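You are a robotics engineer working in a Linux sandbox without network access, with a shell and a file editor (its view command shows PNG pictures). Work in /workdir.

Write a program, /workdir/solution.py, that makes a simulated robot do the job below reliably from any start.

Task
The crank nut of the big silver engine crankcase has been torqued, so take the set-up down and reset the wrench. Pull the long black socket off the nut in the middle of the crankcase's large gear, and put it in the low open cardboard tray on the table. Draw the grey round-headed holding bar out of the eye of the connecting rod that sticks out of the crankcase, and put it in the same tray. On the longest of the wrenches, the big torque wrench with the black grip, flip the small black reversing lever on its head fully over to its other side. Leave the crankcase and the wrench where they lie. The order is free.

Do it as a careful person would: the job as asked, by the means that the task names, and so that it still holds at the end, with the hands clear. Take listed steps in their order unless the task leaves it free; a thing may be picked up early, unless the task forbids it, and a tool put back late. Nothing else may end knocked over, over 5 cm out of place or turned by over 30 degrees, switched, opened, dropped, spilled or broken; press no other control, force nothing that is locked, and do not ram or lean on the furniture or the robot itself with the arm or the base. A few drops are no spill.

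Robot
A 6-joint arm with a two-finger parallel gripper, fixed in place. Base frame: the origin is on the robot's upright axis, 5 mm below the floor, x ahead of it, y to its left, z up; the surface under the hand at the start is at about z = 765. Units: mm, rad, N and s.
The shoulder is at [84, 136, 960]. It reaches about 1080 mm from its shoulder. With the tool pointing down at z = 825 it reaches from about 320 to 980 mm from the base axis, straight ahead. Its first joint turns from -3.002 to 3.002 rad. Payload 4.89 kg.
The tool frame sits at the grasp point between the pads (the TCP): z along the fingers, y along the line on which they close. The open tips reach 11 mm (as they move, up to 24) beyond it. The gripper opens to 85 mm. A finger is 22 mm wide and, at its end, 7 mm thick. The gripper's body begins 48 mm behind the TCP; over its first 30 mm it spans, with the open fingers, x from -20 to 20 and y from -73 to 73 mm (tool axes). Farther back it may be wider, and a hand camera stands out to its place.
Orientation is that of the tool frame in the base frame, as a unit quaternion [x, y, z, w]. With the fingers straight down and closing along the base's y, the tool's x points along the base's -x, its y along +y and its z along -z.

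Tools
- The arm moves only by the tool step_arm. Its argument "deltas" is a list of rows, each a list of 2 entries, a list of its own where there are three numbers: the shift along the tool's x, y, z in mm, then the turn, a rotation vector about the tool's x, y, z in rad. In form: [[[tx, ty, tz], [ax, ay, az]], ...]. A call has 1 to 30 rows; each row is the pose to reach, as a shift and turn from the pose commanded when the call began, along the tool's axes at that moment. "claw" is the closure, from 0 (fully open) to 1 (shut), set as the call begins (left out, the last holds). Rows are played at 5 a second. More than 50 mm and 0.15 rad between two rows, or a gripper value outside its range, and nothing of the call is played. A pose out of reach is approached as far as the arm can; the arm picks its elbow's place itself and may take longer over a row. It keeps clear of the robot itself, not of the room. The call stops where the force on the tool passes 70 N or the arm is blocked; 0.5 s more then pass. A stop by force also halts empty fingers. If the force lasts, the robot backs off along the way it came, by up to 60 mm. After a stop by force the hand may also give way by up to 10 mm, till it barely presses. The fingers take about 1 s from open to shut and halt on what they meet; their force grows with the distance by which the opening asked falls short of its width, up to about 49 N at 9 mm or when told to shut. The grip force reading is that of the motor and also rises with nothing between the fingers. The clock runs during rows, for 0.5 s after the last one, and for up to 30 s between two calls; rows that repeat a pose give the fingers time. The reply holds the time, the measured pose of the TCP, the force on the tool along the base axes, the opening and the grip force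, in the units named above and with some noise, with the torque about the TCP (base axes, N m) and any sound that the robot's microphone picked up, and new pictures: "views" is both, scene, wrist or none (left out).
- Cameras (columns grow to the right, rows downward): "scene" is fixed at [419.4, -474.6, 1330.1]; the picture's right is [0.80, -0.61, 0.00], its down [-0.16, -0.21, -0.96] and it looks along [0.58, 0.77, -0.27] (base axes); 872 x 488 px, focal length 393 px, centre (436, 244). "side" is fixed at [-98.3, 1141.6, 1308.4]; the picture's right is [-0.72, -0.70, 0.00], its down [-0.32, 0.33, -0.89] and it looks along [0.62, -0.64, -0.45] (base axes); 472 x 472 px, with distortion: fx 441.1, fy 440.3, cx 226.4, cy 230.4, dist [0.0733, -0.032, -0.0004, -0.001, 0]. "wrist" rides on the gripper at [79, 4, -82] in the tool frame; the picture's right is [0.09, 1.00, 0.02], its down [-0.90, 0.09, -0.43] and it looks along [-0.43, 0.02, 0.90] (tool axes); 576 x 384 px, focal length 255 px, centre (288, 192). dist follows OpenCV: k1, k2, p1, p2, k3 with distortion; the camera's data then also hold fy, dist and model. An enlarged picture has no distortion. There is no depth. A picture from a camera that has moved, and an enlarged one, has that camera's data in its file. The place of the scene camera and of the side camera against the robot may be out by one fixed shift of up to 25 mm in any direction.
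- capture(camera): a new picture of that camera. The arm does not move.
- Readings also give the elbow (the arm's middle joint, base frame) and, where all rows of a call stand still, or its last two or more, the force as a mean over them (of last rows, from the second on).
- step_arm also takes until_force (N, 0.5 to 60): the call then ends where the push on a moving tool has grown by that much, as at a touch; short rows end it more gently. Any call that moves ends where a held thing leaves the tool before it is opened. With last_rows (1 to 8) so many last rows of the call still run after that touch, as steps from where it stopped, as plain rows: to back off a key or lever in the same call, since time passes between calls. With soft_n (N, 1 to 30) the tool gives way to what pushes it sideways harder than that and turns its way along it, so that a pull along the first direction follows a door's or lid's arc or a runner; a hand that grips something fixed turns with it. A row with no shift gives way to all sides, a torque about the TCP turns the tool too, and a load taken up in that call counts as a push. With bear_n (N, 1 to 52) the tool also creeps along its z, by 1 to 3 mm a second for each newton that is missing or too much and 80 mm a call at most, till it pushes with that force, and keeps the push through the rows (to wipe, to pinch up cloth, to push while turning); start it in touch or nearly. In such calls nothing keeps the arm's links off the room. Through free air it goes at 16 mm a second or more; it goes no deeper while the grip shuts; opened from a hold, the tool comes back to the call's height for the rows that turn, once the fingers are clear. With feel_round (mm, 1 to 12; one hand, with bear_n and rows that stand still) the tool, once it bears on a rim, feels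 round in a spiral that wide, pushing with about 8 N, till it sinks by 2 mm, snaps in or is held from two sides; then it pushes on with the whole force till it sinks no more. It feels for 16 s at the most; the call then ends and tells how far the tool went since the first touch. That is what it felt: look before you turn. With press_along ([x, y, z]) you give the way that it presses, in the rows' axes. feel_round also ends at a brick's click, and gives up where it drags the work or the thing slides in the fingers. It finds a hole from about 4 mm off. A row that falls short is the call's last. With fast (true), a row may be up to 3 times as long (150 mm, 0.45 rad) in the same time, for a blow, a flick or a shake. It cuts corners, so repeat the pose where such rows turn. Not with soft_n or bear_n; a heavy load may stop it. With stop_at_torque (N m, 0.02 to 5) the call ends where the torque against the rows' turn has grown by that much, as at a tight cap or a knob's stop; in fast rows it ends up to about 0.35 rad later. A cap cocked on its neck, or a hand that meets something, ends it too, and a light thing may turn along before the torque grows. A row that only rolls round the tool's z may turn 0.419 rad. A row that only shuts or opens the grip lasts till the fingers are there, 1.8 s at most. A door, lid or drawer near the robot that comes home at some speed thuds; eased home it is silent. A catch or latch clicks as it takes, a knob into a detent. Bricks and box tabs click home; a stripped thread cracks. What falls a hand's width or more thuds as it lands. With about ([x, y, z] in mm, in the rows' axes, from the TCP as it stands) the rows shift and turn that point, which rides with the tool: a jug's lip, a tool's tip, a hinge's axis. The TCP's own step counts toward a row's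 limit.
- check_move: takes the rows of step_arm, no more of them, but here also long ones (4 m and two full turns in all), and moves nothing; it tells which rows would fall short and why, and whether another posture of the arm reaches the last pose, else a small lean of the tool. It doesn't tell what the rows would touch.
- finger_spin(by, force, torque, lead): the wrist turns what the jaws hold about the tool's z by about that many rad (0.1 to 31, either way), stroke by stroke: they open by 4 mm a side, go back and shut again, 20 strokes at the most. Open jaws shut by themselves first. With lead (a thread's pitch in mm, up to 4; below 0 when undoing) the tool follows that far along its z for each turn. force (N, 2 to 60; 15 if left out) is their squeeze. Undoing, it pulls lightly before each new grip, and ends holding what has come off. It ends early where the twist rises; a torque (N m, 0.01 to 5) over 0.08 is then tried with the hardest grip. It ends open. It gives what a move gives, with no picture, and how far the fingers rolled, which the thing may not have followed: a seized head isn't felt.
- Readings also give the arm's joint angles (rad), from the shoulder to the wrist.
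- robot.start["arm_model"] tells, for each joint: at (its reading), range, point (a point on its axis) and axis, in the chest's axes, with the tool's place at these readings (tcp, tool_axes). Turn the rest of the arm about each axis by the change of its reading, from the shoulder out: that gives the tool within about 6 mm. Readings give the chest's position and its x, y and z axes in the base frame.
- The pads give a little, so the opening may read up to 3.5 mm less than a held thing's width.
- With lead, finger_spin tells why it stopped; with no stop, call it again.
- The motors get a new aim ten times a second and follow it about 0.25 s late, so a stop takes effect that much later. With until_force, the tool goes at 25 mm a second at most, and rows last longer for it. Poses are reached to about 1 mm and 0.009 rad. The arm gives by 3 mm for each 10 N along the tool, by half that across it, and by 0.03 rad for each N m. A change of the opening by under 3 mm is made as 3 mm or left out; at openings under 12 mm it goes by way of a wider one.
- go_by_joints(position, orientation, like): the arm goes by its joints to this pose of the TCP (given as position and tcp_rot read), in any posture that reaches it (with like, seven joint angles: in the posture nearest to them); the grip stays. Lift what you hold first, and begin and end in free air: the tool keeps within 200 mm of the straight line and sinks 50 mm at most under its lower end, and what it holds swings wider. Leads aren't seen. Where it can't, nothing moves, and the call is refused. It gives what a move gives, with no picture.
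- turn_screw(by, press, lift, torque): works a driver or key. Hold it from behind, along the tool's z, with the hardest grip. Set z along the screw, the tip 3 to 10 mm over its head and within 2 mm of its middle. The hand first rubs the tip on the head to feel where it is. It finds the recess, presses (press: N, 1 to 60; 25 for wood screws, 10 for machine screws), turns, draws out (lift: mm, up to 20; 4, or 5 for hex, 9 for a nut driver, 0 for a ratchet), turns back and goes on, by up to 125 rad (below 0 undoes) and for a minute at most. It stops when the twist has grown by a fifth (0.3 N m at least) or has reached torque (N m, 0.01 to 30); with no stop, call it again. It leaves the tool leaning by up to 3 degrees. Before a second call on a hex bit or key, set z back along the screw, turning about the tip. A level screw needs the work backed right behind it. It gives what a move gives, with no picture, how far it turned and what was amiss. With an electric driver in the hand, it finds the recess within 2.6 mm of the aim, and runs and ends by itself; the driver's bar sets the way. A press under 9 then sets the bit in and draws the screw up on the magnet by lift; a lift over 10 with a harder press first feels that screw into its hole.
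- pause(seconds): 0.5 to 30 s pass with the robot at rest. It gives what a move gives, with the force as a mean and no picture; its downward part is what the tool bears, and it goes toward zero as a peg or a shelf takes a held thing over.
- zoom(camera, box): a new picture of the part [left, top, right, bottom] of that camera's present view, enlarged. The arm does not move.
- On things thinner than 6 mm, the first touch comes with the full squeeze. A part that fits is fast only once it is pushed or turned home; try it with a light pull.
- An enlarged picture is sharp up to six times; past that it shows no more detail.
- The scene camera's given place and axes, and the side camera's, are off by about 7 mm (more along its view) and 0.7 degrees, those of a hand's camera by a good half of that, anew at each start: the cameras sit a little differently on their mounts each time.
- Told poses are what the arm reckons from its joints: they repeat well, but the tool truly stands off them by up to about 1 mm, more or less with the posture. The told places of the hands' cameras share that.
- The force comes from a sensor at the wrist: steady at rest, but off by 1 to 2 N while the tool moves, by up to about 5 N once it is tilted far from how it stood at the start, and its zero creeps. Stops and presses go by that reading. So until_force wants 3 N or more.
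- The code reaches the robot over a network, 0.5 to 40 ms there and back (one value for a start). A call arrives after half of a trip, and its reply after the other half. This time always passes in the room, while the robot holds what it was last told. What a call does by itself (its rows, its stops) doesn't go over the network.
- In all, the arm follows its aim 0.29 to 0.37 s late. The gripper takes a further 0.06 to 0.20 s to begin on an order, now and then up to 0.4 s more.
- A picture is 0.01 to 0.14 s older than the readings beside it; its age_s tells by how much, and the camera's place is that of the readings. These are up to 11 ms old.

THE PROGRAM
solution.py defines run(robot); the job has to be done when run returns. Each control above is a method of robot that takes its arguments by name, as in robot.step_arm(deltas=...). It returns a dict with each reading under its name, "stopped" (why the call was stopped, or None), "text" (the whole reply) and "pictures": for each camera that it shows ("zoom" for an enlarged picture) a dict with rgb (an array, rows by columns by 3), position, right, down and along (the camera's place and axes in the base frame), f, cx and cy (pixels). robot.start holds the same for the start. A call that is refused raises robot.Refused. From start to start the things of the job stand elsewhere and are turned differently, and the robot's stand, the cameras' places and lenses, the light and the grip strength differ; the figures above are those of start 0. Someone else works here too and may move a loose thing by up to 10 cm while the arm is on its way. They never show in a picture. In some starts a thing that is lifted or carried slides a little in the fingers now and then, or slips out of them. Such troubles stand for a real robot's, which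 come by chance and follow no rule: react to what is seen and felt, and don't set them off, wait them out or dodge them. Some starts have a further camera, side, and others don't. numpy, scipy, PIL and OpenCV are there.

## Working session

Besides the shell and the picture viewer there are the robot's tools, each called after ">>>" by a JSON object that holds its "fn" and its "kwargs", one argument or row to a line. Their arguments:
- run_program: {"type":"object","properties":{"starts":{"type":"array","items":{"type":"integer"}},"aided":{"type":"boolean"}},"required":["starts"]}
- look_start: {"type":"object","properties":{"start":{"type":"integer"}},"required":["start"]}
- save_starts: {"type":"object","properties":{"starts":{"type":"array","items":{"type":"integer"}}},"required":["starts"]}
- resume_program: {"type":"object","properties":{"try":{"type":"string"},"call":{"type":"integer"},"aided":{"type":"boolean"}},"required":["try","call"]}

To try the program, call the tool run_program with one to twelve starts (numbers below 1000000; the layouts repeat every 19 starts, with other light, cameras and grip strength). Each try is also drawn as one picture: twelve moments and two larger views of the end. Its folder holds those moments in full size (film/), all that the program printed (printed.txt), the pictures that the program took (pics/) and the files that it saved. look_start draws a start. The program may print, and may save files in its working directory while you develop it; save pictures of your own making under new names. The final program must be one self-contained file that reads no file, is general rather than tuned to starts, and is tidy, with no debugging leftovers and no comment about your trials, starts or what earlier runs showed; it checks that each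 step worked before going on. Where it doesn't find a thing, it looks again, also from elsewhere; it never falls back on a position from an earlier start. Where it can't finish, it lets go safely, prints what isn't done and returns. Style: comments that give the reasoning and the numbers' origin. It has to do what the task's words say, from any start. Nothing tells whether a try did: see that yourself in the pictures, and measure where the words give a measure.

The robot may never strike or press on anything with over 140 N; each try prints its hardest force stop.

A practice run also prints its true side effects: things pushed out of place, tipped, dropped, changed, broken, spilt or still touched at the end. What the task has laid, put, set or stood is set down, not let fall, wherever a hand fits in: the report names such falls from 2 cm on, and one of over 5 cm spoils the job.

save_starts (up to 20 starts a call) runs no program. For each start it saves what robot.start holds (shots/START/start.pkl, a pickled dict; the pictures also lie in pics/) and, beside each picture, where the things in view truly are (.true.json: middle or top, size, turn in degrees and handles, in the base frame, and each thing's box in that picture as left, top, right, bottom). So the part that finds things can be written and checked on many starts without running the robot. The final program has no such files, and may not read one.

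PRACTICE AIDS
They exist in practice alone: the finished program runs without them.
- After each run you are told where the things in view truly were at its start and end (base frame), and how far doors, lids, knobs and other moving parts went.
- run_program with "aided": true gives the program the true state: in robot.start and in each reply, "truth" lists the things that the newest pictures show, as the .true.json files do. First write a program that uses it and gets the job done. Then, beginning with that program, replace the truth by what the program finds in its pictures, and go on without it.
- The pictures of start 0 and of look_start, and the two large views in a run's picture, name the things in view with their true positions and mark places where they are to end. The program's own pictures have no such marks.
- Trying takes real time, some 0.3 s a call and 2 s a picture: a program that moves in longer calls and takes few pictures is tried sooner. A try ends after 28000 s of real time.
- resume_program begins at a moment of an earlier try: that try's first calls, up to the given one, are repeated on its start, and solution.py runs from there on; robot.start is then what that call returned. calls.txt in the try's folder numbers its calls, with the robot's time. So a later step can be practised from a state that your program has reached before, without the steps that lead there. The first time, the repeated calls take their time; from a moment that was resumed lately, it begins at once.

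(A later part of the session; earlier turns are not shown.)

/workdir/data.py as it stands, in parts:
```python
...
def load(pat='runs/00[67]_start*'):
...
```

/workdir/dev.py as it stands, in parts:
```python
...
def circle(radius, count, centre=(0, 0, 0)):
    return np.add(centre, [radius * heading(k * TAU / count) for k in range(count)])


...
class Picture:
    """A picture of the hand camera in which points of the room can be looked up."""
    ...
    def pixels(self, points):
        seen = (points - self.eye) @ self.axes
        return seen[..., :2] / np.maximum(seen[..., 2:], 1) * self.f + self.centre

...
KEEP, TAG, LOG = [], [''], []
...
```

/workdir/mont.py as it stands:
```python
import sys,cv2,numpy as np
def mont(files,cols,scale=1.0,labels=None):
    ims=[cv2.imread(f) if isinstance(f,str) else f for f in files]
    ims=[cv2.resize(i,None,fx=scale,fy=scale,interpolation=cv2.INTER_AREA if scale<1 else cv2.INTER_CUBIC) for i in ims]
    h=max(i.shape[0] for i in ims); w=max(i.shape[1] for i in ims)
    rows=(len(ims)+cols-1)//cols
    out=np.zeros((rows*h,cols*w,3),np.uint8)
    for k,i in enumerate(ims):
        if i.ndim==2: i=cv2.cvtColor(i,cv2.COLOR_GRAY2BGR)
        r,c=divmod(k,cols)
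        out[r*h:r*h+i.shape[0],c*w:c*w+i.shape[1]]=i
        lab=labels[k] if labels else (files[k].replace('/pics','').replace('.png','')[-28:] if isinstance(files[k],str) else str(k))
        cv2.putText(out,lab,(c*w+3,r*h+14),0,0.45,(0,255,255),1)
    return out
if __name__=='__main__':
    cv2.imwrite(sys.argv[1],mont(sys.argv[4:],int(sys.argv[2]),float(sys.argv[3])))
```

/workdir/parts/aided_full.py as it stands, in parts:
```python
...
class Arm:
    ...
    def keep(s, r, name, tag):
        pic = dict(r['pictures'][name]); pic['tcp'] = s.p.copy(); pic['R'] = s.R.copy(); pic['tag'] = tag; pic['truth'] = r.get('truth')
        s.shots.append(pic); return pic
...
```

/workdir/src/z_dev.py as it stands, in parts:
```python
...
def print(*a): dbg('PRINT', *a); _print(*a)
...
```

```bash
cd /workdir && ls runs | tail -15 && cat runs/009_start104/log.txt | cut -c1-260 && ls runs/009_start104 && cat runs/009_start109/log.txt | tail -20 | cut -c1-260
```

```text
007_start16
007_start17
007_start18
007_start19
008_start101
008_start102
008_start103
009_start104
009_start105
009_start106
009_start107
009_start108
009_start109
009_start110
009_start111
  #1 t=3.7 n=15 {} [166.8, 501.9, 1335.6] F [0.2, 0.7, -0.1] w 85.30 g 0.20 
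crankcase swing 0 [(0.3929256374009623, array([ 252.15, 1059.77,  921.5 ,    1.42])), (0.36934103881368235, array([213.62, 399.47, 921.5 ,   1.42]))]
  #3 t=7.5 n=8 {} [-37.7, 503.5, 1335.4] F [0.7, -0.2, 0.1] w 85.30 g 0.20 
crankcase swing 0.40 [(0.3980231394494099, array([189.61, 841.54, 921.5 ,   1.53])), (0.3688968969547308, array([182.97, 784.78, 921.5 ,   0.18]))]
  #5 t=12.3 n=13 {} [354.2, 421.4, 1334.9] F [0.5, 0.1, 0.0] w 85.30 g 0.10 
crankcase swing -0.40 [(0.6293151178311153, array([793.76, 155.97, 921.5 ,   5.77])), (0.4091015195319624, array([979.98, 467.66, 921.5 ,   3.19]))]
  #7 t=17.9 n=16 {} [737.0, 200.5, 1124.3] F [0.3, 0.3, 0.6] w 85.30 g 0.00 
holes [0, 1, 2, 3, 4, 5, 6, 7, 8]
adjust 0.10 [804.74 147.84 911.11] [ 0.    0.   -0.    1.2   0.23 -0.16]
  #9 t=22.1 n=17 {} [724.7, 192.4, 1107.8] F [-0.5, 0.7, 0.1] w 85.30 g 0.10 
holes [0, 1, 2, 3, 4, 5, 6, 8]
adjust 0.11 [804.34 150.99 909.98] [ 0.42  2.55  0.41  2.59  2.26 -0.12]
  #11 t=29.0 n=30 {} [682.2, 157.8, 1093.3] F [-0.5, 0.4, -0.2] w 85.30 g 0.10 
  #12 t=29.8 n=1 {} [683.2, 158.1, 1093.3] F [-0.2, 1.2, 0.8] w 85.30 g 0.00 
holes [0, 1, 2, 3, 4, 6, 7, 8]
adjust 0.11 [803.87 151.54 912.27] [ 1.31  3.4  -1.65  1.21  0.67  2.66]
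  #14 t=34.3 n=18 {} [707.1, 46.9, 1080.3] F [1.0, 1.4, -0.8] w 85.30 g 0.10 
holes [0, 1, 2, 3, 4, 6, 7, 8]
adjust 0.12 [803.85 151.65 912.25] [ 1.36  2.86 -1.65  0.93  2.27 -2.48]
socket top 0.60 [-1.33  0.73 87.22  0.  ]
bar hole 0.90 [-0.91  0.97  0.    0.  ]
  #16 t=37.2 n=10 {} [563.0, 103.3, 1327.5] F [-0.2, 0.5, 0.1] w 85.30 g 0.10 
tray swing 0 [(0.5214726627082987, array([519.99, 698.66, 755.75,   2.68])), (0.5074902937519838, array([726.47, 359.69, 755.75,   0.37]))]
  #18 t=39.8 n=8 {} [483.4, 291.1, 1326.2] F [0.0, 0.2, -0.4] w 85.30 g 0.00 
tray swing 0.40 [(0.7560460884915163, array([496.16, 733.94, 755.75,   2.25])), (0.4885065042174599, array([709.66, 366.23, 755.75,   0.36]))]
  #20 t=43.8 n=15 {} [476.7, 704.2, 1181.8] F [0.7, -0.2, -0.1] w 85.30 g 0.00 
tray 0.50 [503.46 761.57 755.75   2.33   0.96]
  #22 t=49.1 n=19 {} [724.5, 195.4, 1097.6] F [-0.1, 1.3, 0.4] w 85.30 g 0.10 
  #23 t=50.4 n=3 {} [723.2, 195.4, 1040.9] F [-1.1, 0.2, 0.7] w 85.30 g 0.10 
check case 0.72 [ 0.33 -0.19  0.    0.  ]
  #25 t=52.6 n=5 {'claw': 0.3529411764705882} [723.2, 195.4, 1040.9] F [-1.1, 0.6, 0.4] w 55.10 g 0.00 
  #26 t=53.9 n=3 {} [746.1, 183.2, 1010.7] F [0.2, 1.5, 0.9] w 55.10 g 0.00 
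  #27 t=57.0 n=12 {'until_force': 8} [775.8, 167.6, 973.9] F [-0.7, 1.1, 0.5] w 55.10 g 0.00 
  #28 t=59.4 n=5 {'claw': 1.0} [775.6, 167.4, 974.1] F [-1.1, 1.1, 0.6] w 35.70 g 81.40 
  #29 t=62.6 n=13 {'until_force': 40} [753.0, 180.7, 1027.6] F [-0.6, 1.4, -1.6] w 35.70 g 81.70 
  #30 t=64.1 n=4 {} [720.9, 197.3, 1098.9] F [-1.1, 1.6, -2.1] w 35.70 g 80.90 
  #31 t=68.3 n=18 {} [472.7, 708.6, 1176.3] F [0.5, -0.4, -2.7] w 35.10 g 76.50 
tray 0.53 [505.27 760.99 755.75   2.33   0.96]
  #33 t=71.8 n=6 {} [549.4, 735.7, 1095.4] F [0.5, -0.3, -2.7] w 32.80 g 75.30 
  #34 t=74.0 n=8 {} [558.0, 749.6, 909.8] F [0.4, -0.5, -2.1] w 32.80 g 75.50 
  #35 t=75.5 n=4 {} [557.5, 748.8, 849.5] F [0.1, 0.1, -2.1] w 32.80 g 75.80 
  #36 t=78.5 n=21 {'until_force': 4} [558.1, 748.9, 819.4] F [0.5, 0.4, -2.0] w 32.80 g 75.50 ["stopped in row 13: the force on the tool changed by as much as was asked; the commanded pose now lies on the row's line, as far along as the tool got"]
H 59.65
  #38 t=80.6 n=5 {'claw': 0.4117647058823529} [558.1, 749.0, 819.4] F [1.2, 0.2, -0.6] w 49.90 g 0.10 
  #39 t=81.9 n=3 {} [549.9, 736.1, 877.6] F [0.1, 0.5, -0.6] w 49.90 g 0.10 
  #40 t=84.3 n=9 {} [550.2, 736.8, 1094.8] F [0.5, 1.1, -0.3] w 49.90 g 0.10 
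  #41 t=89.4 n=22 {} [759.1, 68.8, 1098.4] F [-0.3, 0.4, 0.1] w 49.90 g 0.10 
  #42 t=90.8 n=4 {} [759.1, 69.0, 1037.5] F [-0.1, 0.2, 0.9] w 49.90 g 0.00 
check case 0.75 [-0.08 -1.53  0.    0.  ]
  #44 t=92.7 n=5 {'claw': 0.5176470588235293} [759.1, 69.0, 1037.6] F [0.2, 0.5, 0.9] w 41.20 g 0.00 
  #45 t=94.0 n=3 {} [758.2, 68.7, 986.5] F [0.1, -0.3, 0.9] w 41.20 g 0.00 
  #46 t=96.8 n=11 {'until_force': 8} [758.7, 69.9, 937.8] F [-0.1, -0.4, 0.6] w 41.20 g 0.10 
  #47 t=99.3 n=5 {'claw': 1.0} [758.3, 68.2, 937.6] F [-1.5, -4.5, 0.2] w 21.20 g 85.50 
  #48 t=102.5 n=13 {'until_force': 40} [730.5, 86.9, 987.2] F [0.1, 0.2, -2.1] w 21.20 g 84.90 
  #49 t=104.0 n=4 {} [692.2, 109.7, 1054.0] F [0.2, -0.2, -2.5] w 20.90 g 85.80 
  #50 t=108.6 n=20 {} [473.2, 707.2, 1176.9] F [0.3, -0.2, -2.6] w 20.90 g 85.40 
tray 0.47 [506.69 761.41 755.75   2.32   0.97]
  #52 t=111.4 n=5 {} [464.0, 743.9, 1095.2] F [0.0, 0.4, -1.5] w 20.90 g 85.10 
  #53 t=113.4 n=7 {} [485.5, 782.7, 929.6] F [-0.2, 0.0, -2.2] w 20.90 g 85.80 
  #54 t=114.7 n=3 {} [486.2, 783.2, 884.9] F [-0.4, 0.0, -1.5] w 20.90 g 86.00 
  #55 t=118.2 n=23 {'until_force': 3} [486.5, 783.0, 847.1] F [0.0, -0.5, -0.7] w 20.90 g 85.40 ["stopped in row 15: the force on the tool changed by as much as was asked; the commanded pose now lies on the row's line, as far along as the tool got"]
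H 87.35
  #57 t=119.9 n=5 {'claw': 0.7764705882352941} [486.4, 783.4, 847.2] F [-0.3, -0.7, 0.7] w 20.90 g 20.30 
  #58 t=125.2 n=24 {'until_force': 16} [466.1, 764.4, 793.1] F [1.1, 1.5, 0.8] w 20.90 g 20.10 ["stopped in row 24: the force on the tool changed by as much as was asked; the commanded pose now lies on the row's line, as far along as the tool got"]
H 33.35
  #59 t=127.3 n=5 {'claw': 0.5294117647058824} [465.5, 764.1, 792.5] F [-0.2, 1.1, 0.3] w 40.90 g 0.10 
  #60 t=128.5 n=3 {} [458.9, 757.7, 851.6] F [0.1, 0.8, -0.4] w 40.30 g 0.00 
  #61 t=131.2 n=10 {} [459.7, 757.9, 1096.0] F [0.3, 0.2, -1.0] w 40.30 g 0.00 
  #62 t=132.9 n=5 {} [474.3, 707.5, 1177.5] F [0.0, -0.2, -0.3] w 40.30 g 0.20 
tray 0.49 [505.33 761.57 755.75   2.34   0.96]
  #64 t=136.2 n=5 {'claw': 0.0} [474.2, 707.6, 1177.4] F [0.3, 0.1, -0.1] w 84.70 g 0.20 
  #65 t=140.9 n=20 {} [564.0, 103.9, 1326.7] F [0.3, 0.7, 0.0] w 84.70 g 0.00 
big torque wrench swing 0 [(0.6330912979019014, array([653.59, 198.02, 769.75,   1.1 ])), (0.5338581312600702, array([822.55, 535.3 , 769.75,   0.58]))]
  #67 t=148.5 n=20 {} [725.0, 428.6, 1063.1] F [-0.5, -0.2, 1.7] w 84.70 g 0.10 
head 0.80 [770.19 368.55 779.75   1.05]
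lever 0.76 -25.45
  #69 t=152.7 n=16 {} [767.9, 367.1, 1096.2] F [-0.7, -0.1, -0.4] w 84.70 g 0.10 
  #70 t=154.9 n=8 {} [769.1, 367.3, 890.0] F [-0.1, -0.3, 0.3] w 84.70 g 0.10 
near 0.77 [ 0.11 -0.21 -0.64 -0.01] (0.7928743, array([770.33, 367.9 , 779.75,   1.05]))
  #72 t=157.7 n=5 {'claw': 0.8117647058823529} [769.1, 367.3, 890.0] F [-0.4, -0.3, 0.2] w 16.50 g 0.00 
  #73 t=159.1 n=4 {} [767.4, 366.4, 823.4] F [-0.3, 0.5, 0.6] w 16.50 g 0.00 
  #74 t=163.1 n=21 {'until_force': 4} [768.4, 366.2, 803.7] F [0.6, 0.3, 0.8] w 16.50 g 0.10 ["stopped in row 17: the force on the tool changed by as much as was asked; the commanded pose now lies on the row's line, as far along as the tool got"]
H 24.59
  #75 t=164.2 n=2 {} [768.2, 366.4, 804.6] F [0.3, -0.1, -0.1] w 16.50 g 0.00 
  #76 t=166.2 n=5 {'claw': 0.9529411764705882} [768.0, 366.6, 804.5] F [0.1, -0.5, -0.4] w 6.70 g 74.90 
  #77 t=172.8 n=29 {'stop_at_torque': 0.4} [769.4, 365.2, 804.3] F [0.0, -0.5, 0.8] w 6.70 g 74.50 ['heard: click', 'stopped in row 29: the torque grew by the amount asked; the commanded pose is now the measured one']
  #78 t=174.6 n=5 {'claw': 0.8117647058823529} [769.4, 365.2, 804.3] F [0.4, 0.0, 0.7] w 16.50 g 0.00 
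  #79 t=176.0 n=4 {} [769.5, 365.2, 864.1] F [0.0, 0.4, 0.1] w 16.50 g 0.00 
  #80 t=178.5 n=9 {} [768.9, 364.8, 1095.7] F [-0.4, 0.6, 0.1] w 16.50 g 0.20 
  #81 t=181.1 n=5 {'claw': 0.0} [769.0, 364.8, 1095.6] F [-0.4, 0.5, -0.1] w 85.30 g 0.00 
  #82 t=183.4 n=8 {} [753.6, 420.6, 1062.6] F [-0.8, 0.0, 0.9] w 85.30 g 0.00 
head 0.81 [769.8  368.36 779.75   1.08]
lever 0.72 24.47
cpu 14.06
calls.txt
film
film.png
keep.pkl
log.txt
pics
printed.txt
solution.py
    ~~~~~~~~~~~~~~~^^
  File "solution.py", line 663, in find_head
    self.search("big torque wrench", WRENCH, WRENCH_HEIGHT, 10, np.arange(90) * TAU / 90, 0.62,
    ~~~~~~~~~~~^^^^^^^^^^^^^^^^^^^^^^^^^^^^^^^^^^^^^^^^^^^^^^^^^^^^^^^^^^^^^^^^^^^^^^^^^^^^^^^^
                lambda pose: self.measure_head(np.r_[placed([WRENCH_TO_LEVER], pose)[0, 0], pose[3]]))
                ^^^^^^^^^^^^^^^^^^^^^^^^^^^^^^^^^^^^^^^^^^^^^^^^^^^^^^^^^^^^^^^^^^^^^^^^^^^^^^^^^^^^^^
  File "solution.py", line 545, in search
    if score > least and confirm(pose):
                         ~~~~~~~^^^^^^
  File "solution.py", line 664, in <lambda>
    lambda pose: self.measure_head(np.r_[placed([WRENCH_TO_LEVER], pose)[0, 0], pose[3]]))
                 ~~~~~~~~~~~~~~~~~^^^^^^^^^^^^^^^^^^^^^^^^^^^^^^^^^^^^^^^^^^^^^^^^^^^^^^^
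  File "solution.py", line 672, in measure_head
    arm.aim(middle, 390, -UP, np.cross(UP, arm.outward(middle)))
    ~~~~~~~^^^^^^^^^^^^^^^^^^^^^^^^^^^^^^^^^^^^^^^^^^^^^^^^^^^^^
  File "solution.py", line 479, in aim
    raise Setback("a view is out of reach")
<run_path>.Setback: a view is out of reach

cpu 10.51
```

View /workdir/runs/009_start104/film.png

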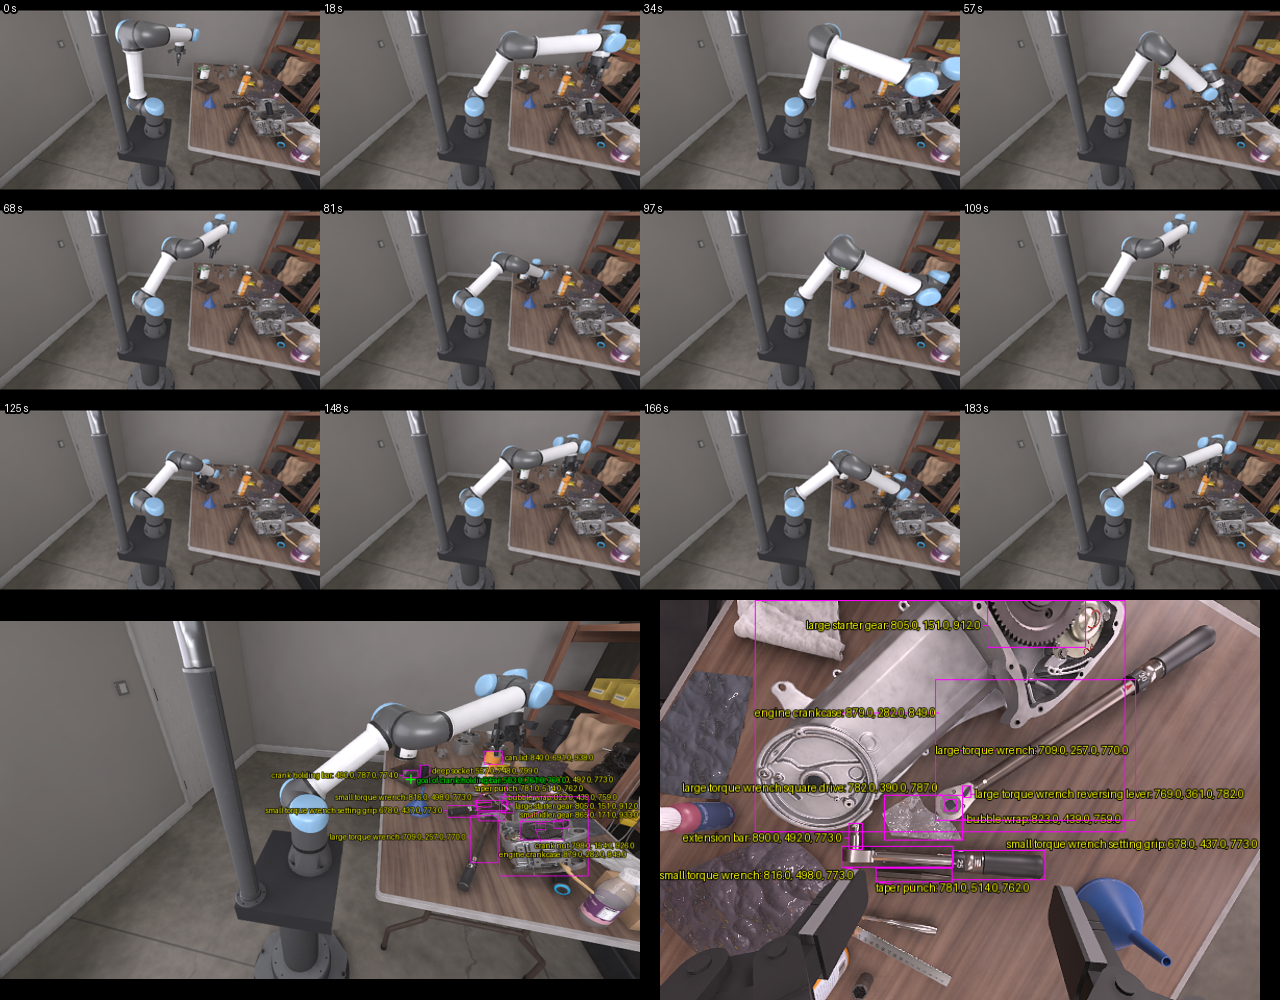

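```bash
cd /workdir && for d in runs/008_start* runs/009_start*; do echo $d $(grep -oP "w \d+\.\d+ g \d+\.\d+" $d/log.txt | awk '$4>15{printf "%s/%d ", $2, $4}' | tr ' ' '\n' | cut -d/ -f1 | uniq | tr '\n' ' ') " g=" $(grep -m1 "'claw': 1.0" $d/log.txt | grep -oP "g \d+"); done; cat data.py pc.py mont.py vis.py | head -150
```

```text
runs/008_start101 35.70 20.70 7.20 6.90  g= g 80
runs/008_start102 35.60 21.20 20.80 6.80  g= g 74
runs/008_start103 35.70 20.90 7.20 6.80  g= g 92
runs/009_start104 35.70 35.10 32.80 21.20 20.90 6.70  g= g 81
runs/009_start105 35.70 35.30 21.20 20.80 6.70  g= g 81
runs/009_start106 35.60 35.30 34.70 32.80 20.70 7.30 6.70  g= g 82
runs/009_start107 35.60 35.20 34.50 34.00 21.20 20.70 6.90 7.10  g= g 46
runs/009_start108 35.50 21.40 21.10 20.70 6.60 7.00  g= g 32
runs/009_start109 35.50 20.80  g= g 91
runs/009_start110 35.60 20.70 6.70 7.30  g= g 76
runs/009_start111 35.60 20.80 6.80  g= g 94
import sys; sys.path.insert(0,'parts')
import pickle,glob,numpy as np,cv2
from arm0 import turn,turn_of,unit,heading,frame,UP
from mont import mont
def true_case(T):
    so=np.array(T['deep socket']['centre']); b=np.array(T['crank holding bar']['centre']); d=so-b
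    yaw=np.arctan2(d[1],d[0])-np.arctan2(94.13,-43.11); Y=turn(UP*yaw)
    return (so+b)/2-Y@[.52,-47.18,9.18],yaw
def load(pat='runs/00[67]_start*'):
    from scipy.optimize import least_squares
    m=pickle.load(open('geo.pkl','rb')); out={}
    for d in sorted(glob.glob(pat),key=lambda d:int(d.split('start')[1])):
        D=pickle.load(open(d+'/data.pkl','rb')); T0={}
        for tr in [p['truth'] for p in D['shots'] if p['tag'] in('survey','case')]+[D['start']['truth']]:
            for t in tr or []: T0[t['name']]=t
        O,yaw=true_case(T0)
        obs={k:np.array(T0[k[0]][k[1]]) for k in m if k[0] in T0 and k[1]!='axis'}
        x=least_squares(lambda p:np.concatenate([turn(UP*p[3])@m[k]+p[:3]-v for k,v in obs.items()]),np.r_[O,yaw]).x
        D['O'],D['yaw'],D['T0']=x[:3],x[3],T0; D['Y']=turn(UP*x[3]); D['G']=D['Y']@turn([0,-np.radians(26.6),0]); D['table']=x[2]-160.3
        D['by']={}
        for p in D['shots']: D['by'].setdefault(p['tag'],[]).append(p)
        out[int(d.split('start')[1])]=D
    return out
from data import *
from scipy.optimize import least_squares
import time
TAU=2*np.pi
class Picture:
    def __init__(self, data, p, R, opening, mount=np.zeros(6), held=None):
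        self.rgb=data['rgb']
        self.log = np.log(data["rgb"].astype(np.float32) + 12)
        self.f, self.centre = data["f"], np.array([data["cx"], data["cy"]]) - 0.5
        self.R = R
        self.told_eye = np.array(data["position"])
        self.told_axes = turn(turn_of(np.column_stack([data["right"], data["down"], data["along"]])))
        self.correct(mount)
        self.layers = {}
        hand = np.zeros(self.log.shape[:2], np.uint8)
        tip=24-13*(opening/85)**2
        for side in (-1, 1):
            for xs, ys, zs in (((-14, 14), (opening / 2 - 3, opening / 2 + 17), (-30, tip+4)), ((-23, 23), (opening/2-12, min(76,opening/2+45)), (-55, tip-40))):
                box = np.array([[x, side * y, z] for x in xs for y in ys for z in zs])
                cv2.fillConvexPoly(hand, cv2.convexHull(self.pixels(p + box @ R.T).astype(np.int32)), 1)
        self.hidden = hand > 0
    def correct(self, mount):
        self.eye = self.told_eye + self.R @ mount[:3]
        self.axes = self.told_axes @ turn(mount[3:])
    def pixels(self, points):
        q = (points - self.eye) @ self.axes
        return q[..., :2] / np.maximum(q[..., 2:], 1) * self.f + self.centre
    def shows(self, points):
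        u, v = np.moveaxis(np.rint(self.pixels(points)).astype(int), -1, 0)
        rows, columns = self.hidden.shape
        return (u >= 0) & (u < columns) & (v >= 0) & (v < rows) & ~self.hidden[v % rows, u % columns]
    def read(self, points, colour, blur):
        blur = round(max(0.5, blur * self.f / np.linalg.norm(points[:,0].mean(0) - self.eye)), 1)
        if (colour, blur) not in self.layers:
            layer = cv2.GaussianBlur(self.log @ np.float32(colour), (0, 0), blur)
            self.layers[colour, blur] = np.where(self.hidden, np.float32("nan"), layer)
        return cv2.remap(self.layers[colour, blur], self.pixels(points).astype(np.float32), None, cv2.INTER_LINEAR, borderValue=np.nan)
RED, BLUE, GREY = (1,0,0),(0,0,1),(1/3,1/3,1/3)
def placed(points, poses):
    poses = np.atleast_2d(poses)
    c, s = np.cos(poses[:, 3:4]), np.sin(poses[:, 3:4])
    x, y, z = points.T
    size = poses[:, None, 4:5] if poses.shape[1] > 4 else 1
    return poses[:, None, :3] + size * np.stack([c * x - s * y, s * x + c * y, z + 0 * c], -1)
def climb(score, guess, spread, rounds=10):
    rng = np.random.default_rng(0)
    trials = guess + np.multiply(spread, rng.standard_normal((400, len(guess))))
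    trials[0]=guess
    for _ in range(rounds):
        scores = score(trials)
        best = trials[np.argsort(-scores)[:25]]
        trials = best[:8].mean(0) + rng.standard_normal((200, 25)) @ (best - best.mean(0)) / 4.5
        trials[0] = best[0]
    return scores.max(), best[0]
class Pattern:
    def __init__(self, dark, light, colour, contrast):
        self.points, self.colour, self.contrast = np.vstack([dark, light]), colour, contrast
    def votes(self, picture, poses, blur):
        dark, light = np.split(picture.read(placed(self.points, poses), self.colour, blur), 2, axis=1)
        return np.nan_to_num(np.tanh((light - dark) / self.contrast))
    def score(self, pictures, poses, blur):
        return np.mean([self.votes(p, poses, blur).mean(1) for p in pictures],0)
    def fit(self, pictures, guess, spread, blur):
        return climb(lambda poses: self.score(pictures, poses, blur), guess, spread)
    def scan(self, picture, places, yaws, blur, keep=4, apart=60):
        places = places[picture.shows(places)]
        scores = np.array([self.score([picture], np.c_[places, np.full(len(places), yaw)], blur) for yaw in yaws])
        top, found = scores.max(0), []
        for _ in range(keep):
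            i = top.argmax()
            found.append(np.r_[places[i], yaws[scores[:, i].argmax()]])
            top[np.linalg.norm(places - places[i], axis=1) < apart] = -1
        return found
def lattice(centre, reach, step):
    a = np.arange(-reach, reach + step, step)
    xy = np.stack(np.meshgrid(a, a, [0]), -1).reshape(-1, 3)
    return centre + xy[np.linalg.norm(xy, axis=1) <= reach]
def circle(radius, count, centre=(0,0,0)):
    a = np.arange(count) * TAU / count
    return np.add(centre, radius * np.c_[np.cos(a), np.sin(a), 0 * a])
def flat(xy, z=0): return np.c_[xy, np.full(len(xy), float(z))]
XX,H=pickle.load(open('ba_f.pkl','rb'))
def mount(s): return XX[s][6:12]*[1,1,1,.001,.001,.001]
def pic(p,s=None,w=85): return Picture(p,p['tcp'],p['R'],w,np.zeros(6) if s is None else mount(s))
def wrap(a,p=TAU): return (a+p/2)%p-p/2
def along_outline(corners, spacing, closed=True):
    """Points along a polyline in a plane z = const, and the normals to its right."""
    corners = np.asarray(corners, float)
    if closed: corners=np.vstack([corners,corners[:1]])
    sides = np.diff(corners, axis=0)
    run = np.r_[0, np.cumsum(np.linalg.norm(sides, axis=1))]
    at = np.arange(spacing / 2, run[-1], spacing)
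    i = np.searchsorted(run, at) - 1
    return corners[i] + unit(sides[i]) * (at - run[i])[:, None], np.cross(unit(sides[i]), UP)
class Sketch(Pattern):
    def __init__(self, colour, *parts):
        self.colour=colour; self.points=np.vstack([p for p,_ in parts]); self.shade=np.concatenate([np.full(len(p),v,np.float32) for p,v in parts])
        self.shade=unit(self.shade-self.shade.mean()).astype(np.float32)
    def score(self,pictures,poses,blur):
        out=0
        for p in pictures:
            v=p.read(placed(self.points,poses),self.colour,blur); seen=np.isfinite(v); v=np.where(seen,v,0)
            v=(v-v.sum(1,keepdims=True)/np.maximum(1,seen.sum(1,keepdims=True)))*seen
            out=out+v@self.shade/np.sqrt((v*v).sum(1)+len(self.shade)*.1**2)
        return out/len(pictures)
TILT=turn([0,-np.radians(26.6),0])
class Outline(Pattern):
    def __init__(self, colour, contrast, *sides):
        self.colour, self.contrast = colour, contrast
        self.points=np.vstack([p for p,_ in sides]); self.normals=np.vstack([n for _,n in sides])
        member=np.repeat(np.eye(len(sides)),[len(p) for p,_ in sides],axis=0); self.share=(member/member.sum(0)).astype(np.float32)
    def parts(self,pictures,poses,blur):
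        probes=placed(np.vstack([self.points-2*blur*self.normals,self.points+2*blur*self.normals]),poses); out=0
        for p in pictures:
            dark,light=np.split(p.read(probes,self.colour,blur),2,axis=1); d=np.nan_to_num(light-dark)
            out=out+(d/(np.abs(d)+self.contrast))@self.share
        return out/len(pictures)
    def score(self,pictures,poses,blur):
        out=self.parts(pictures,poses,blur)
        return (out.mean(1)+out.min(1))/2
def edge(a,b,z,spacing): return along_outline(flat([a,b],z),spacing,False)
class Parts(Pattern):
    def __init__(self,*parts): self.parts=parts; self.points=np.vstack([p.points for p in parts])
    def score(self,pictures,poses,blur):
        s=np.array([p.score(pictures,poses,blur) for p in self.parts]); return (s.mean(0)+s.min(0))/2
class Edges(Pattern):
    def __init__(self, points, normals, signed=True, contrast=.05, colour=GREY):
```

```bash
cd /workdir && grep -h "stop_at_torque" runs/00[89]_start*/log.txt | cut -c1-220; cat > keep.py <<'E'
import pickle,glob,numpy as np,cv2,importlib
import dev
from dev import *
from mont import mont
import builtins; print=builtins.print
def pics(d,tag=None):
    out=[]
    for data,tcp,tool,op,mount,t in pickle.load(open(d+'/keep.pkl','rb')):
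        if tag is None or t==tag:
            p=Picture(data,tcp,tool,op,mount); p.rgb=data['rgb']; p.tag=t; p.tcp=tcp; p.truth=data.get('truth'); p.opening=op; out.append(p)
    dev.KEEP.clear()
    return out
def runs(pat): return sorted(glob.glob('runs/'+pat))
def draw(p,pts,col=(255,0,0),im=None,r=1):
    im=p.rgb.copy() if im is None else im
    for u,v in p.pixels(np.reshape(pts,(-1,3))): cv2.circle(im,(int(round(u)),int(round(v))),r,col,-1)
    return im
def save(ims,name,cols=3,scale=1):
    from PIL import Image
    ims=[cv2.resize(i,None,fx=scale,fy=scale,interpolation=cv2.INTER_AREA if scale<1 else cv2.INTER_CUBIC) for i in ims]
    while len(ims)%cols: ims.append(ims[0]*0)
    Image.fromarray(np.vstack([np.hstack(ims[i:i+cols]) for i in range(0,len(ims),cols)])).save(name)
E
python - <<'E'
from keep import *
ims=[]
for d in runs('009_start10[4-7]'):
    t=pics(d,'touch'); tr=pics(d,'tray')
    ims+=[t[0].rgb,t[1].rgb,tr[-2].rgb,tr[-1].rgb]
save(ims,'v/a.png',4,.75)
E
```

```text
  #71 t=156.2 n=29 {'stop_at_torque': 0.4} [825.7, 338.3, 809.1] F [-0.4, -0.4, 0.4] w 6.90 g 68.40 ['heard: click']
  #71 t=155.2 n=29 {'stop_at_torque': 0.4} [785.7, 434.9, 809.7] F [0.6, -0.5, 0.1] w 6.80 g 65.30 ['heard: click', 'stopped in row 29: the torque grew by the amount asked; the commanded pose is now the measured one']
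  #77 t=167.3 n=29 {'stop_at_torque': 0.4} [273.2, 846.7, 799.5] F [-0.8, -2.8, 0.4] w 6.80 g 75.70 ['heard: click']
  #77 t=172.8 n=29 {'stop_at_torque': 0.4} [769.4, 365.2, 804.3] F [0.0, -0.5, 0.8] w 6.70 g 74.50 ['heard: click', 'stopped in row 29: the torque grew by the amount asked; the commanded pose is now the measured one']
  #79 t=171.4 n=29 {'stop_at_torque': 0.4} [874.7, -283.4, 801.3] F [-1.9, 0.6, 1.0] w 6.70 g 70.40 ['heard: click', 'stopped in row 29: the torque grew by the amount asked; the commanded pose is now the measured one']
  #71 t=160.2 n=29 {'stop_at_torque': 0.4} [838.6, 395.8, 809.5] F [-0.5, -0.9, 0.1] w 6.70 g 70.60 ['heard: click', 'stopped in row 29: the torque grew by the amount asked; the commanded pose is now the measured one']
  #71 t=152.1 n=29 {'stop_at_torque': 0.4} [461.0, 740.4, 802.5] F [-1.9, -0.8, 0.9] w 7.10 g 22.60 ['heard: click']
  #71 t=156.2 n=29 {'stop_at_torque': 0.4} [441.1, 792.1, 811.8] F [-0.5, -0.3, -0.1] w 7.00 g 19.70 ['heard: click']
  #71 t=160.3 n=29 {'stop_at_torque': 0.4} [831.2, 268.9, 813.9] F [-1.6, 0.2, 0.1] w 7.30 g 23.30 ['heard: click']
  #73 t=161.5 n=29 {'stop_at_torque': 0.4} [738.5, 473.8, 807.8] F [0.8, 0.1, -0.1] w 6.80 g 82.80 ['heard: click', 'stopped in row 29: the torque grew by the amount asked; the commanded pose is now the measured one']
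```

View /workdir/v/a.png

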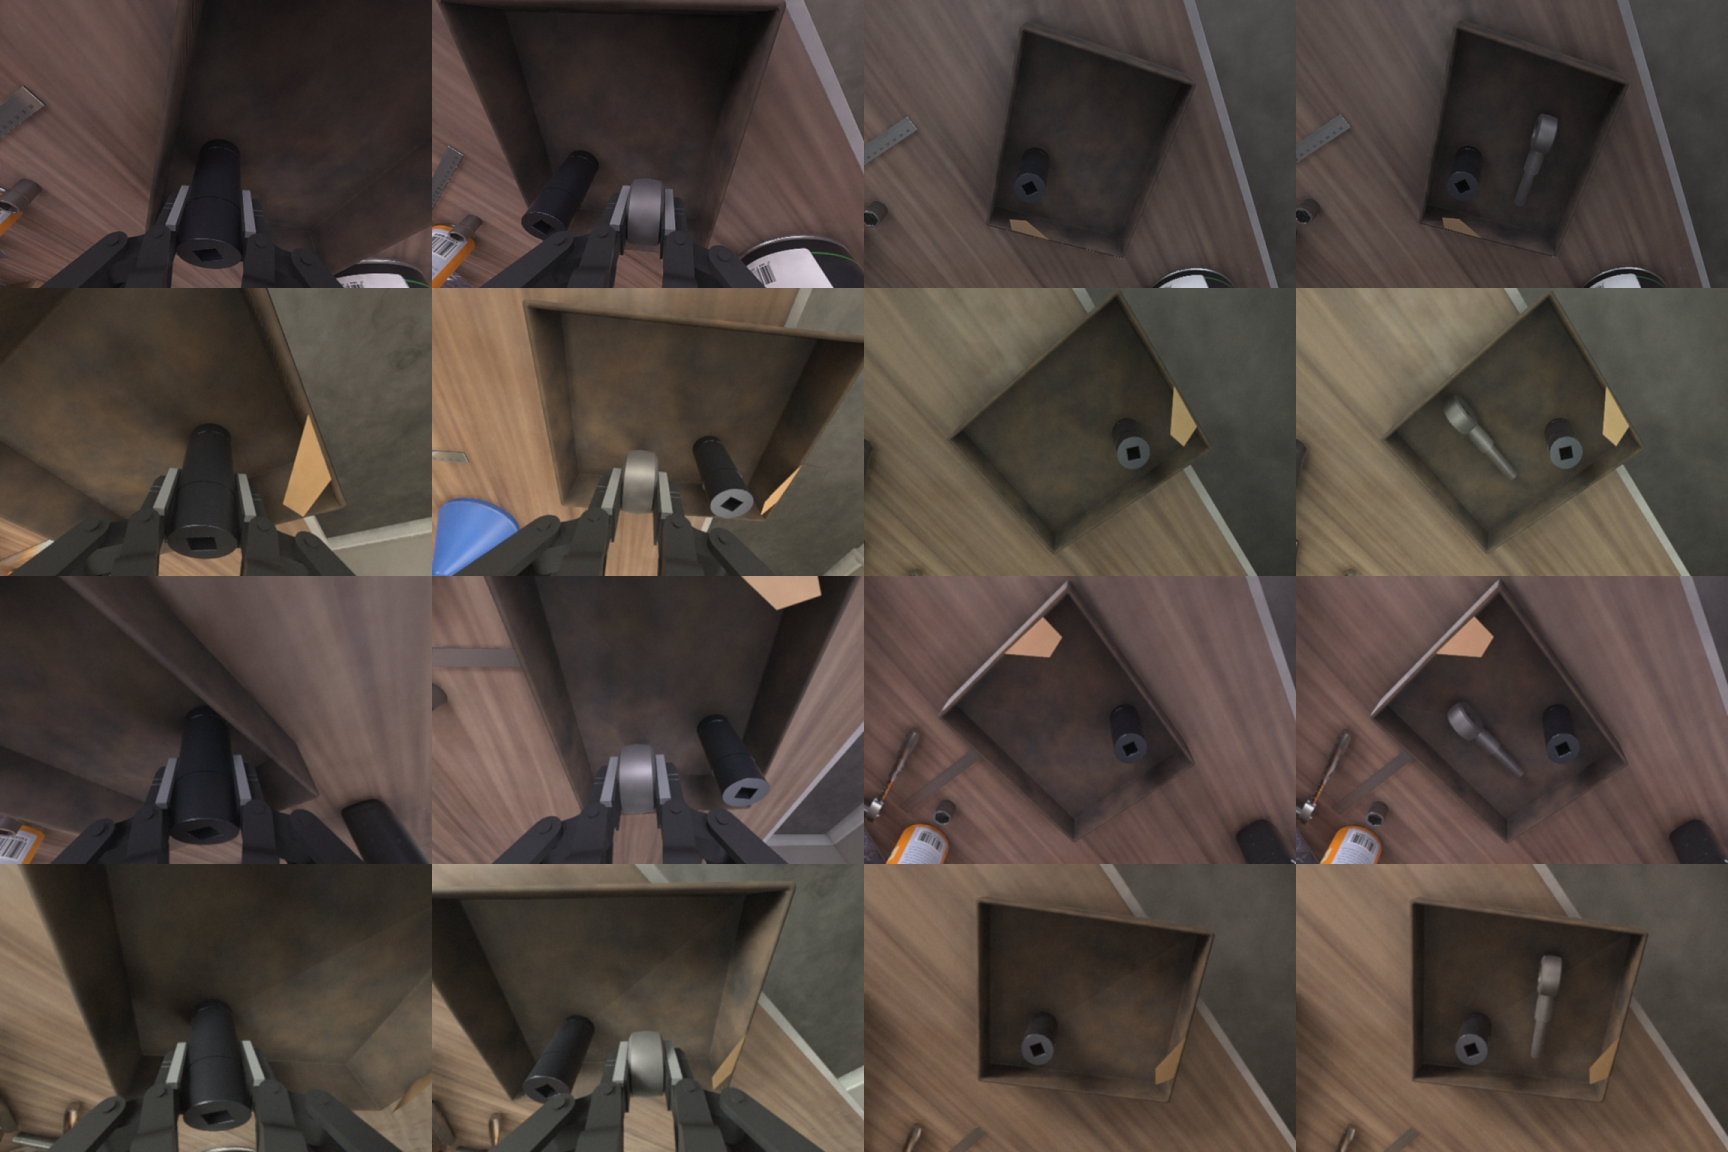

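```bash
cd /workdir && grep -h "^tray [0-9]" runs/009_start105/log.txt; python - <<'E'
from keep import *
from data import load
D=load()
ims=[]
for s in D:
    im=D[s]['by']['done'][0]['rgb'].copy(); cv2.putText(im,str(s),(10,40),0,1.2,(255,255,0),2); ims.append(im)
for d in runs('00[89]_start*'):
    im=pics(d,'tray')[-1].rgb.copy(); cv2.putText(im,d[-3:]+'=%d'%(int(d[-3:])%19),(10,40),0,1.2,(255,255,0),2); ims.append(im)
print(set(i.shape for i in ims))
ims=[cv2.resize(i,(576,384)) for i in ims]
save(ims,'v/a.png',6,.5)
E
```

```text
tray 0.51 [748.01 108.89 752.85   0.8    1.01]
tray 0.54 [747.79 108.43 752.85   0.8    1.02]
tray 0.59 [747.77 107.99 752.85   0.8    1.02]
tray 0.60 [747.28 107.79 752.85   0.8    1.02]
{(384, 576, 3)}
```

View /workdir/v/a.png

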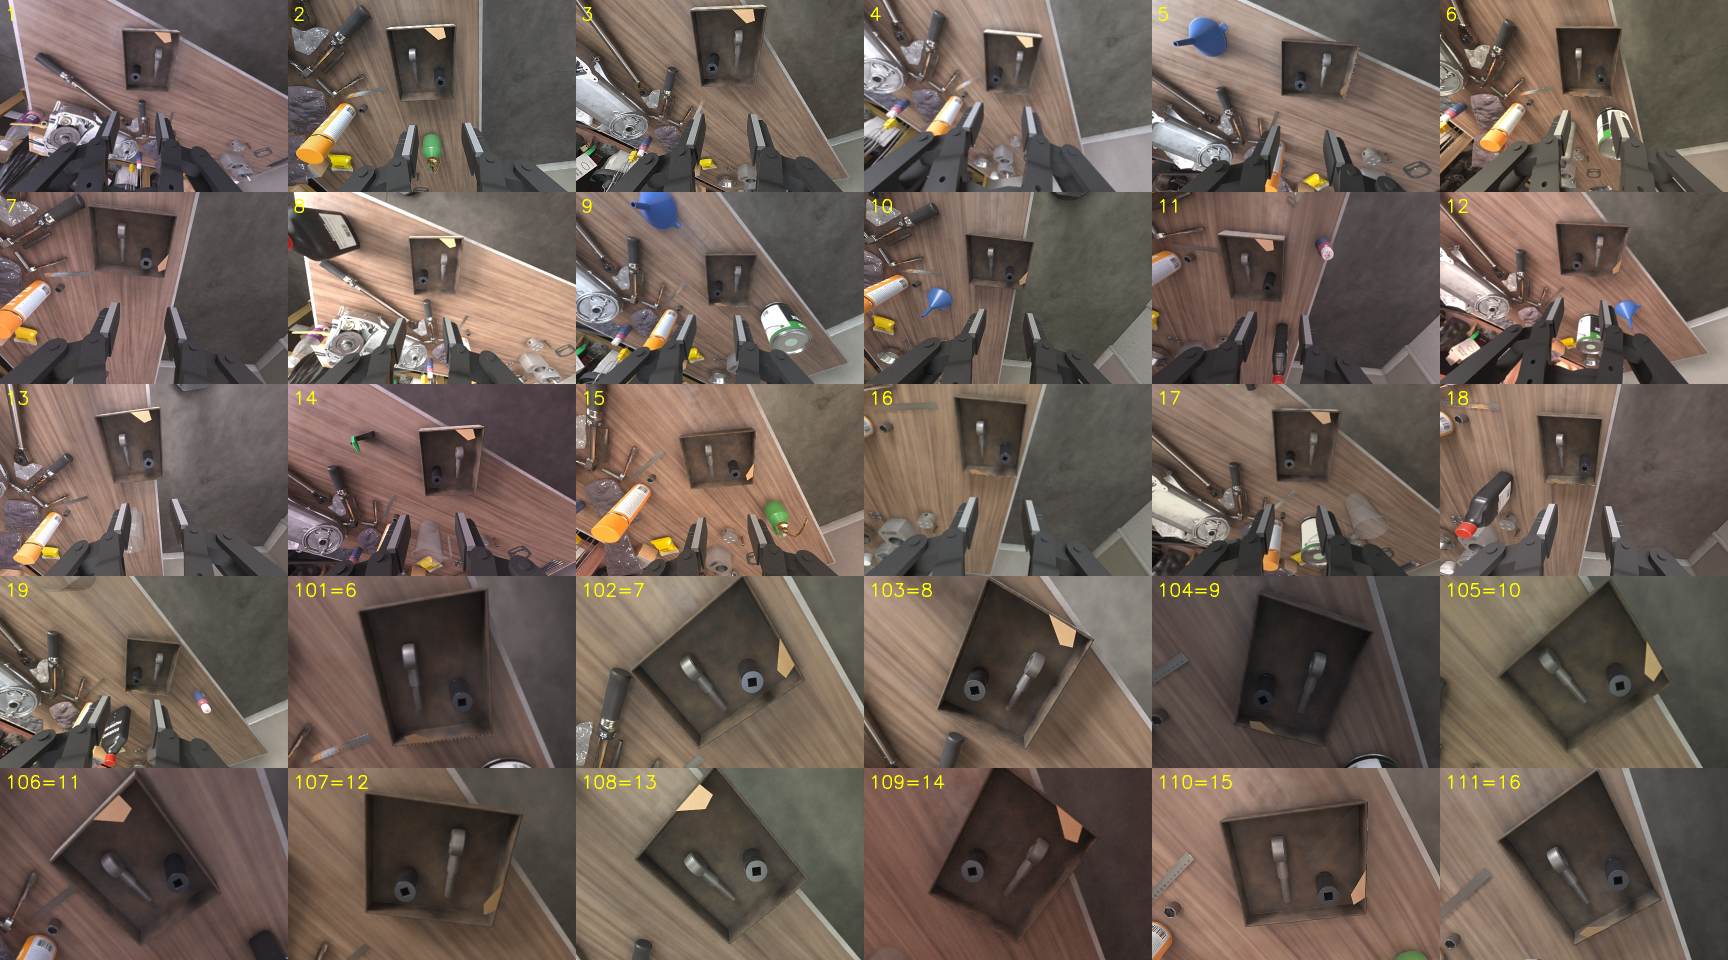

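```bash
cd /workdir
python - <<'E'
from keep import *
ims=[]
def chroma(p):
    c=cv2.GaussianBlur(p.log@np.float32((-1,0,1)),(0,0),1.0)
    return cv2.cvtColor(np.clip((c+.7)*280,0,255).astype(np.uint8),cv2.COLOR_GRAY2RGB)
for d in runs('009_start10[4589]'):
    tr=pics(d,'tray')[-1]; ov=pics(d,'overview')[-1]
    ims+=[chroma(tr),ov.rgb,chroma(ov)]
save(ims,'v/a.png',3,.85)
E
```

```text
(no output)
```

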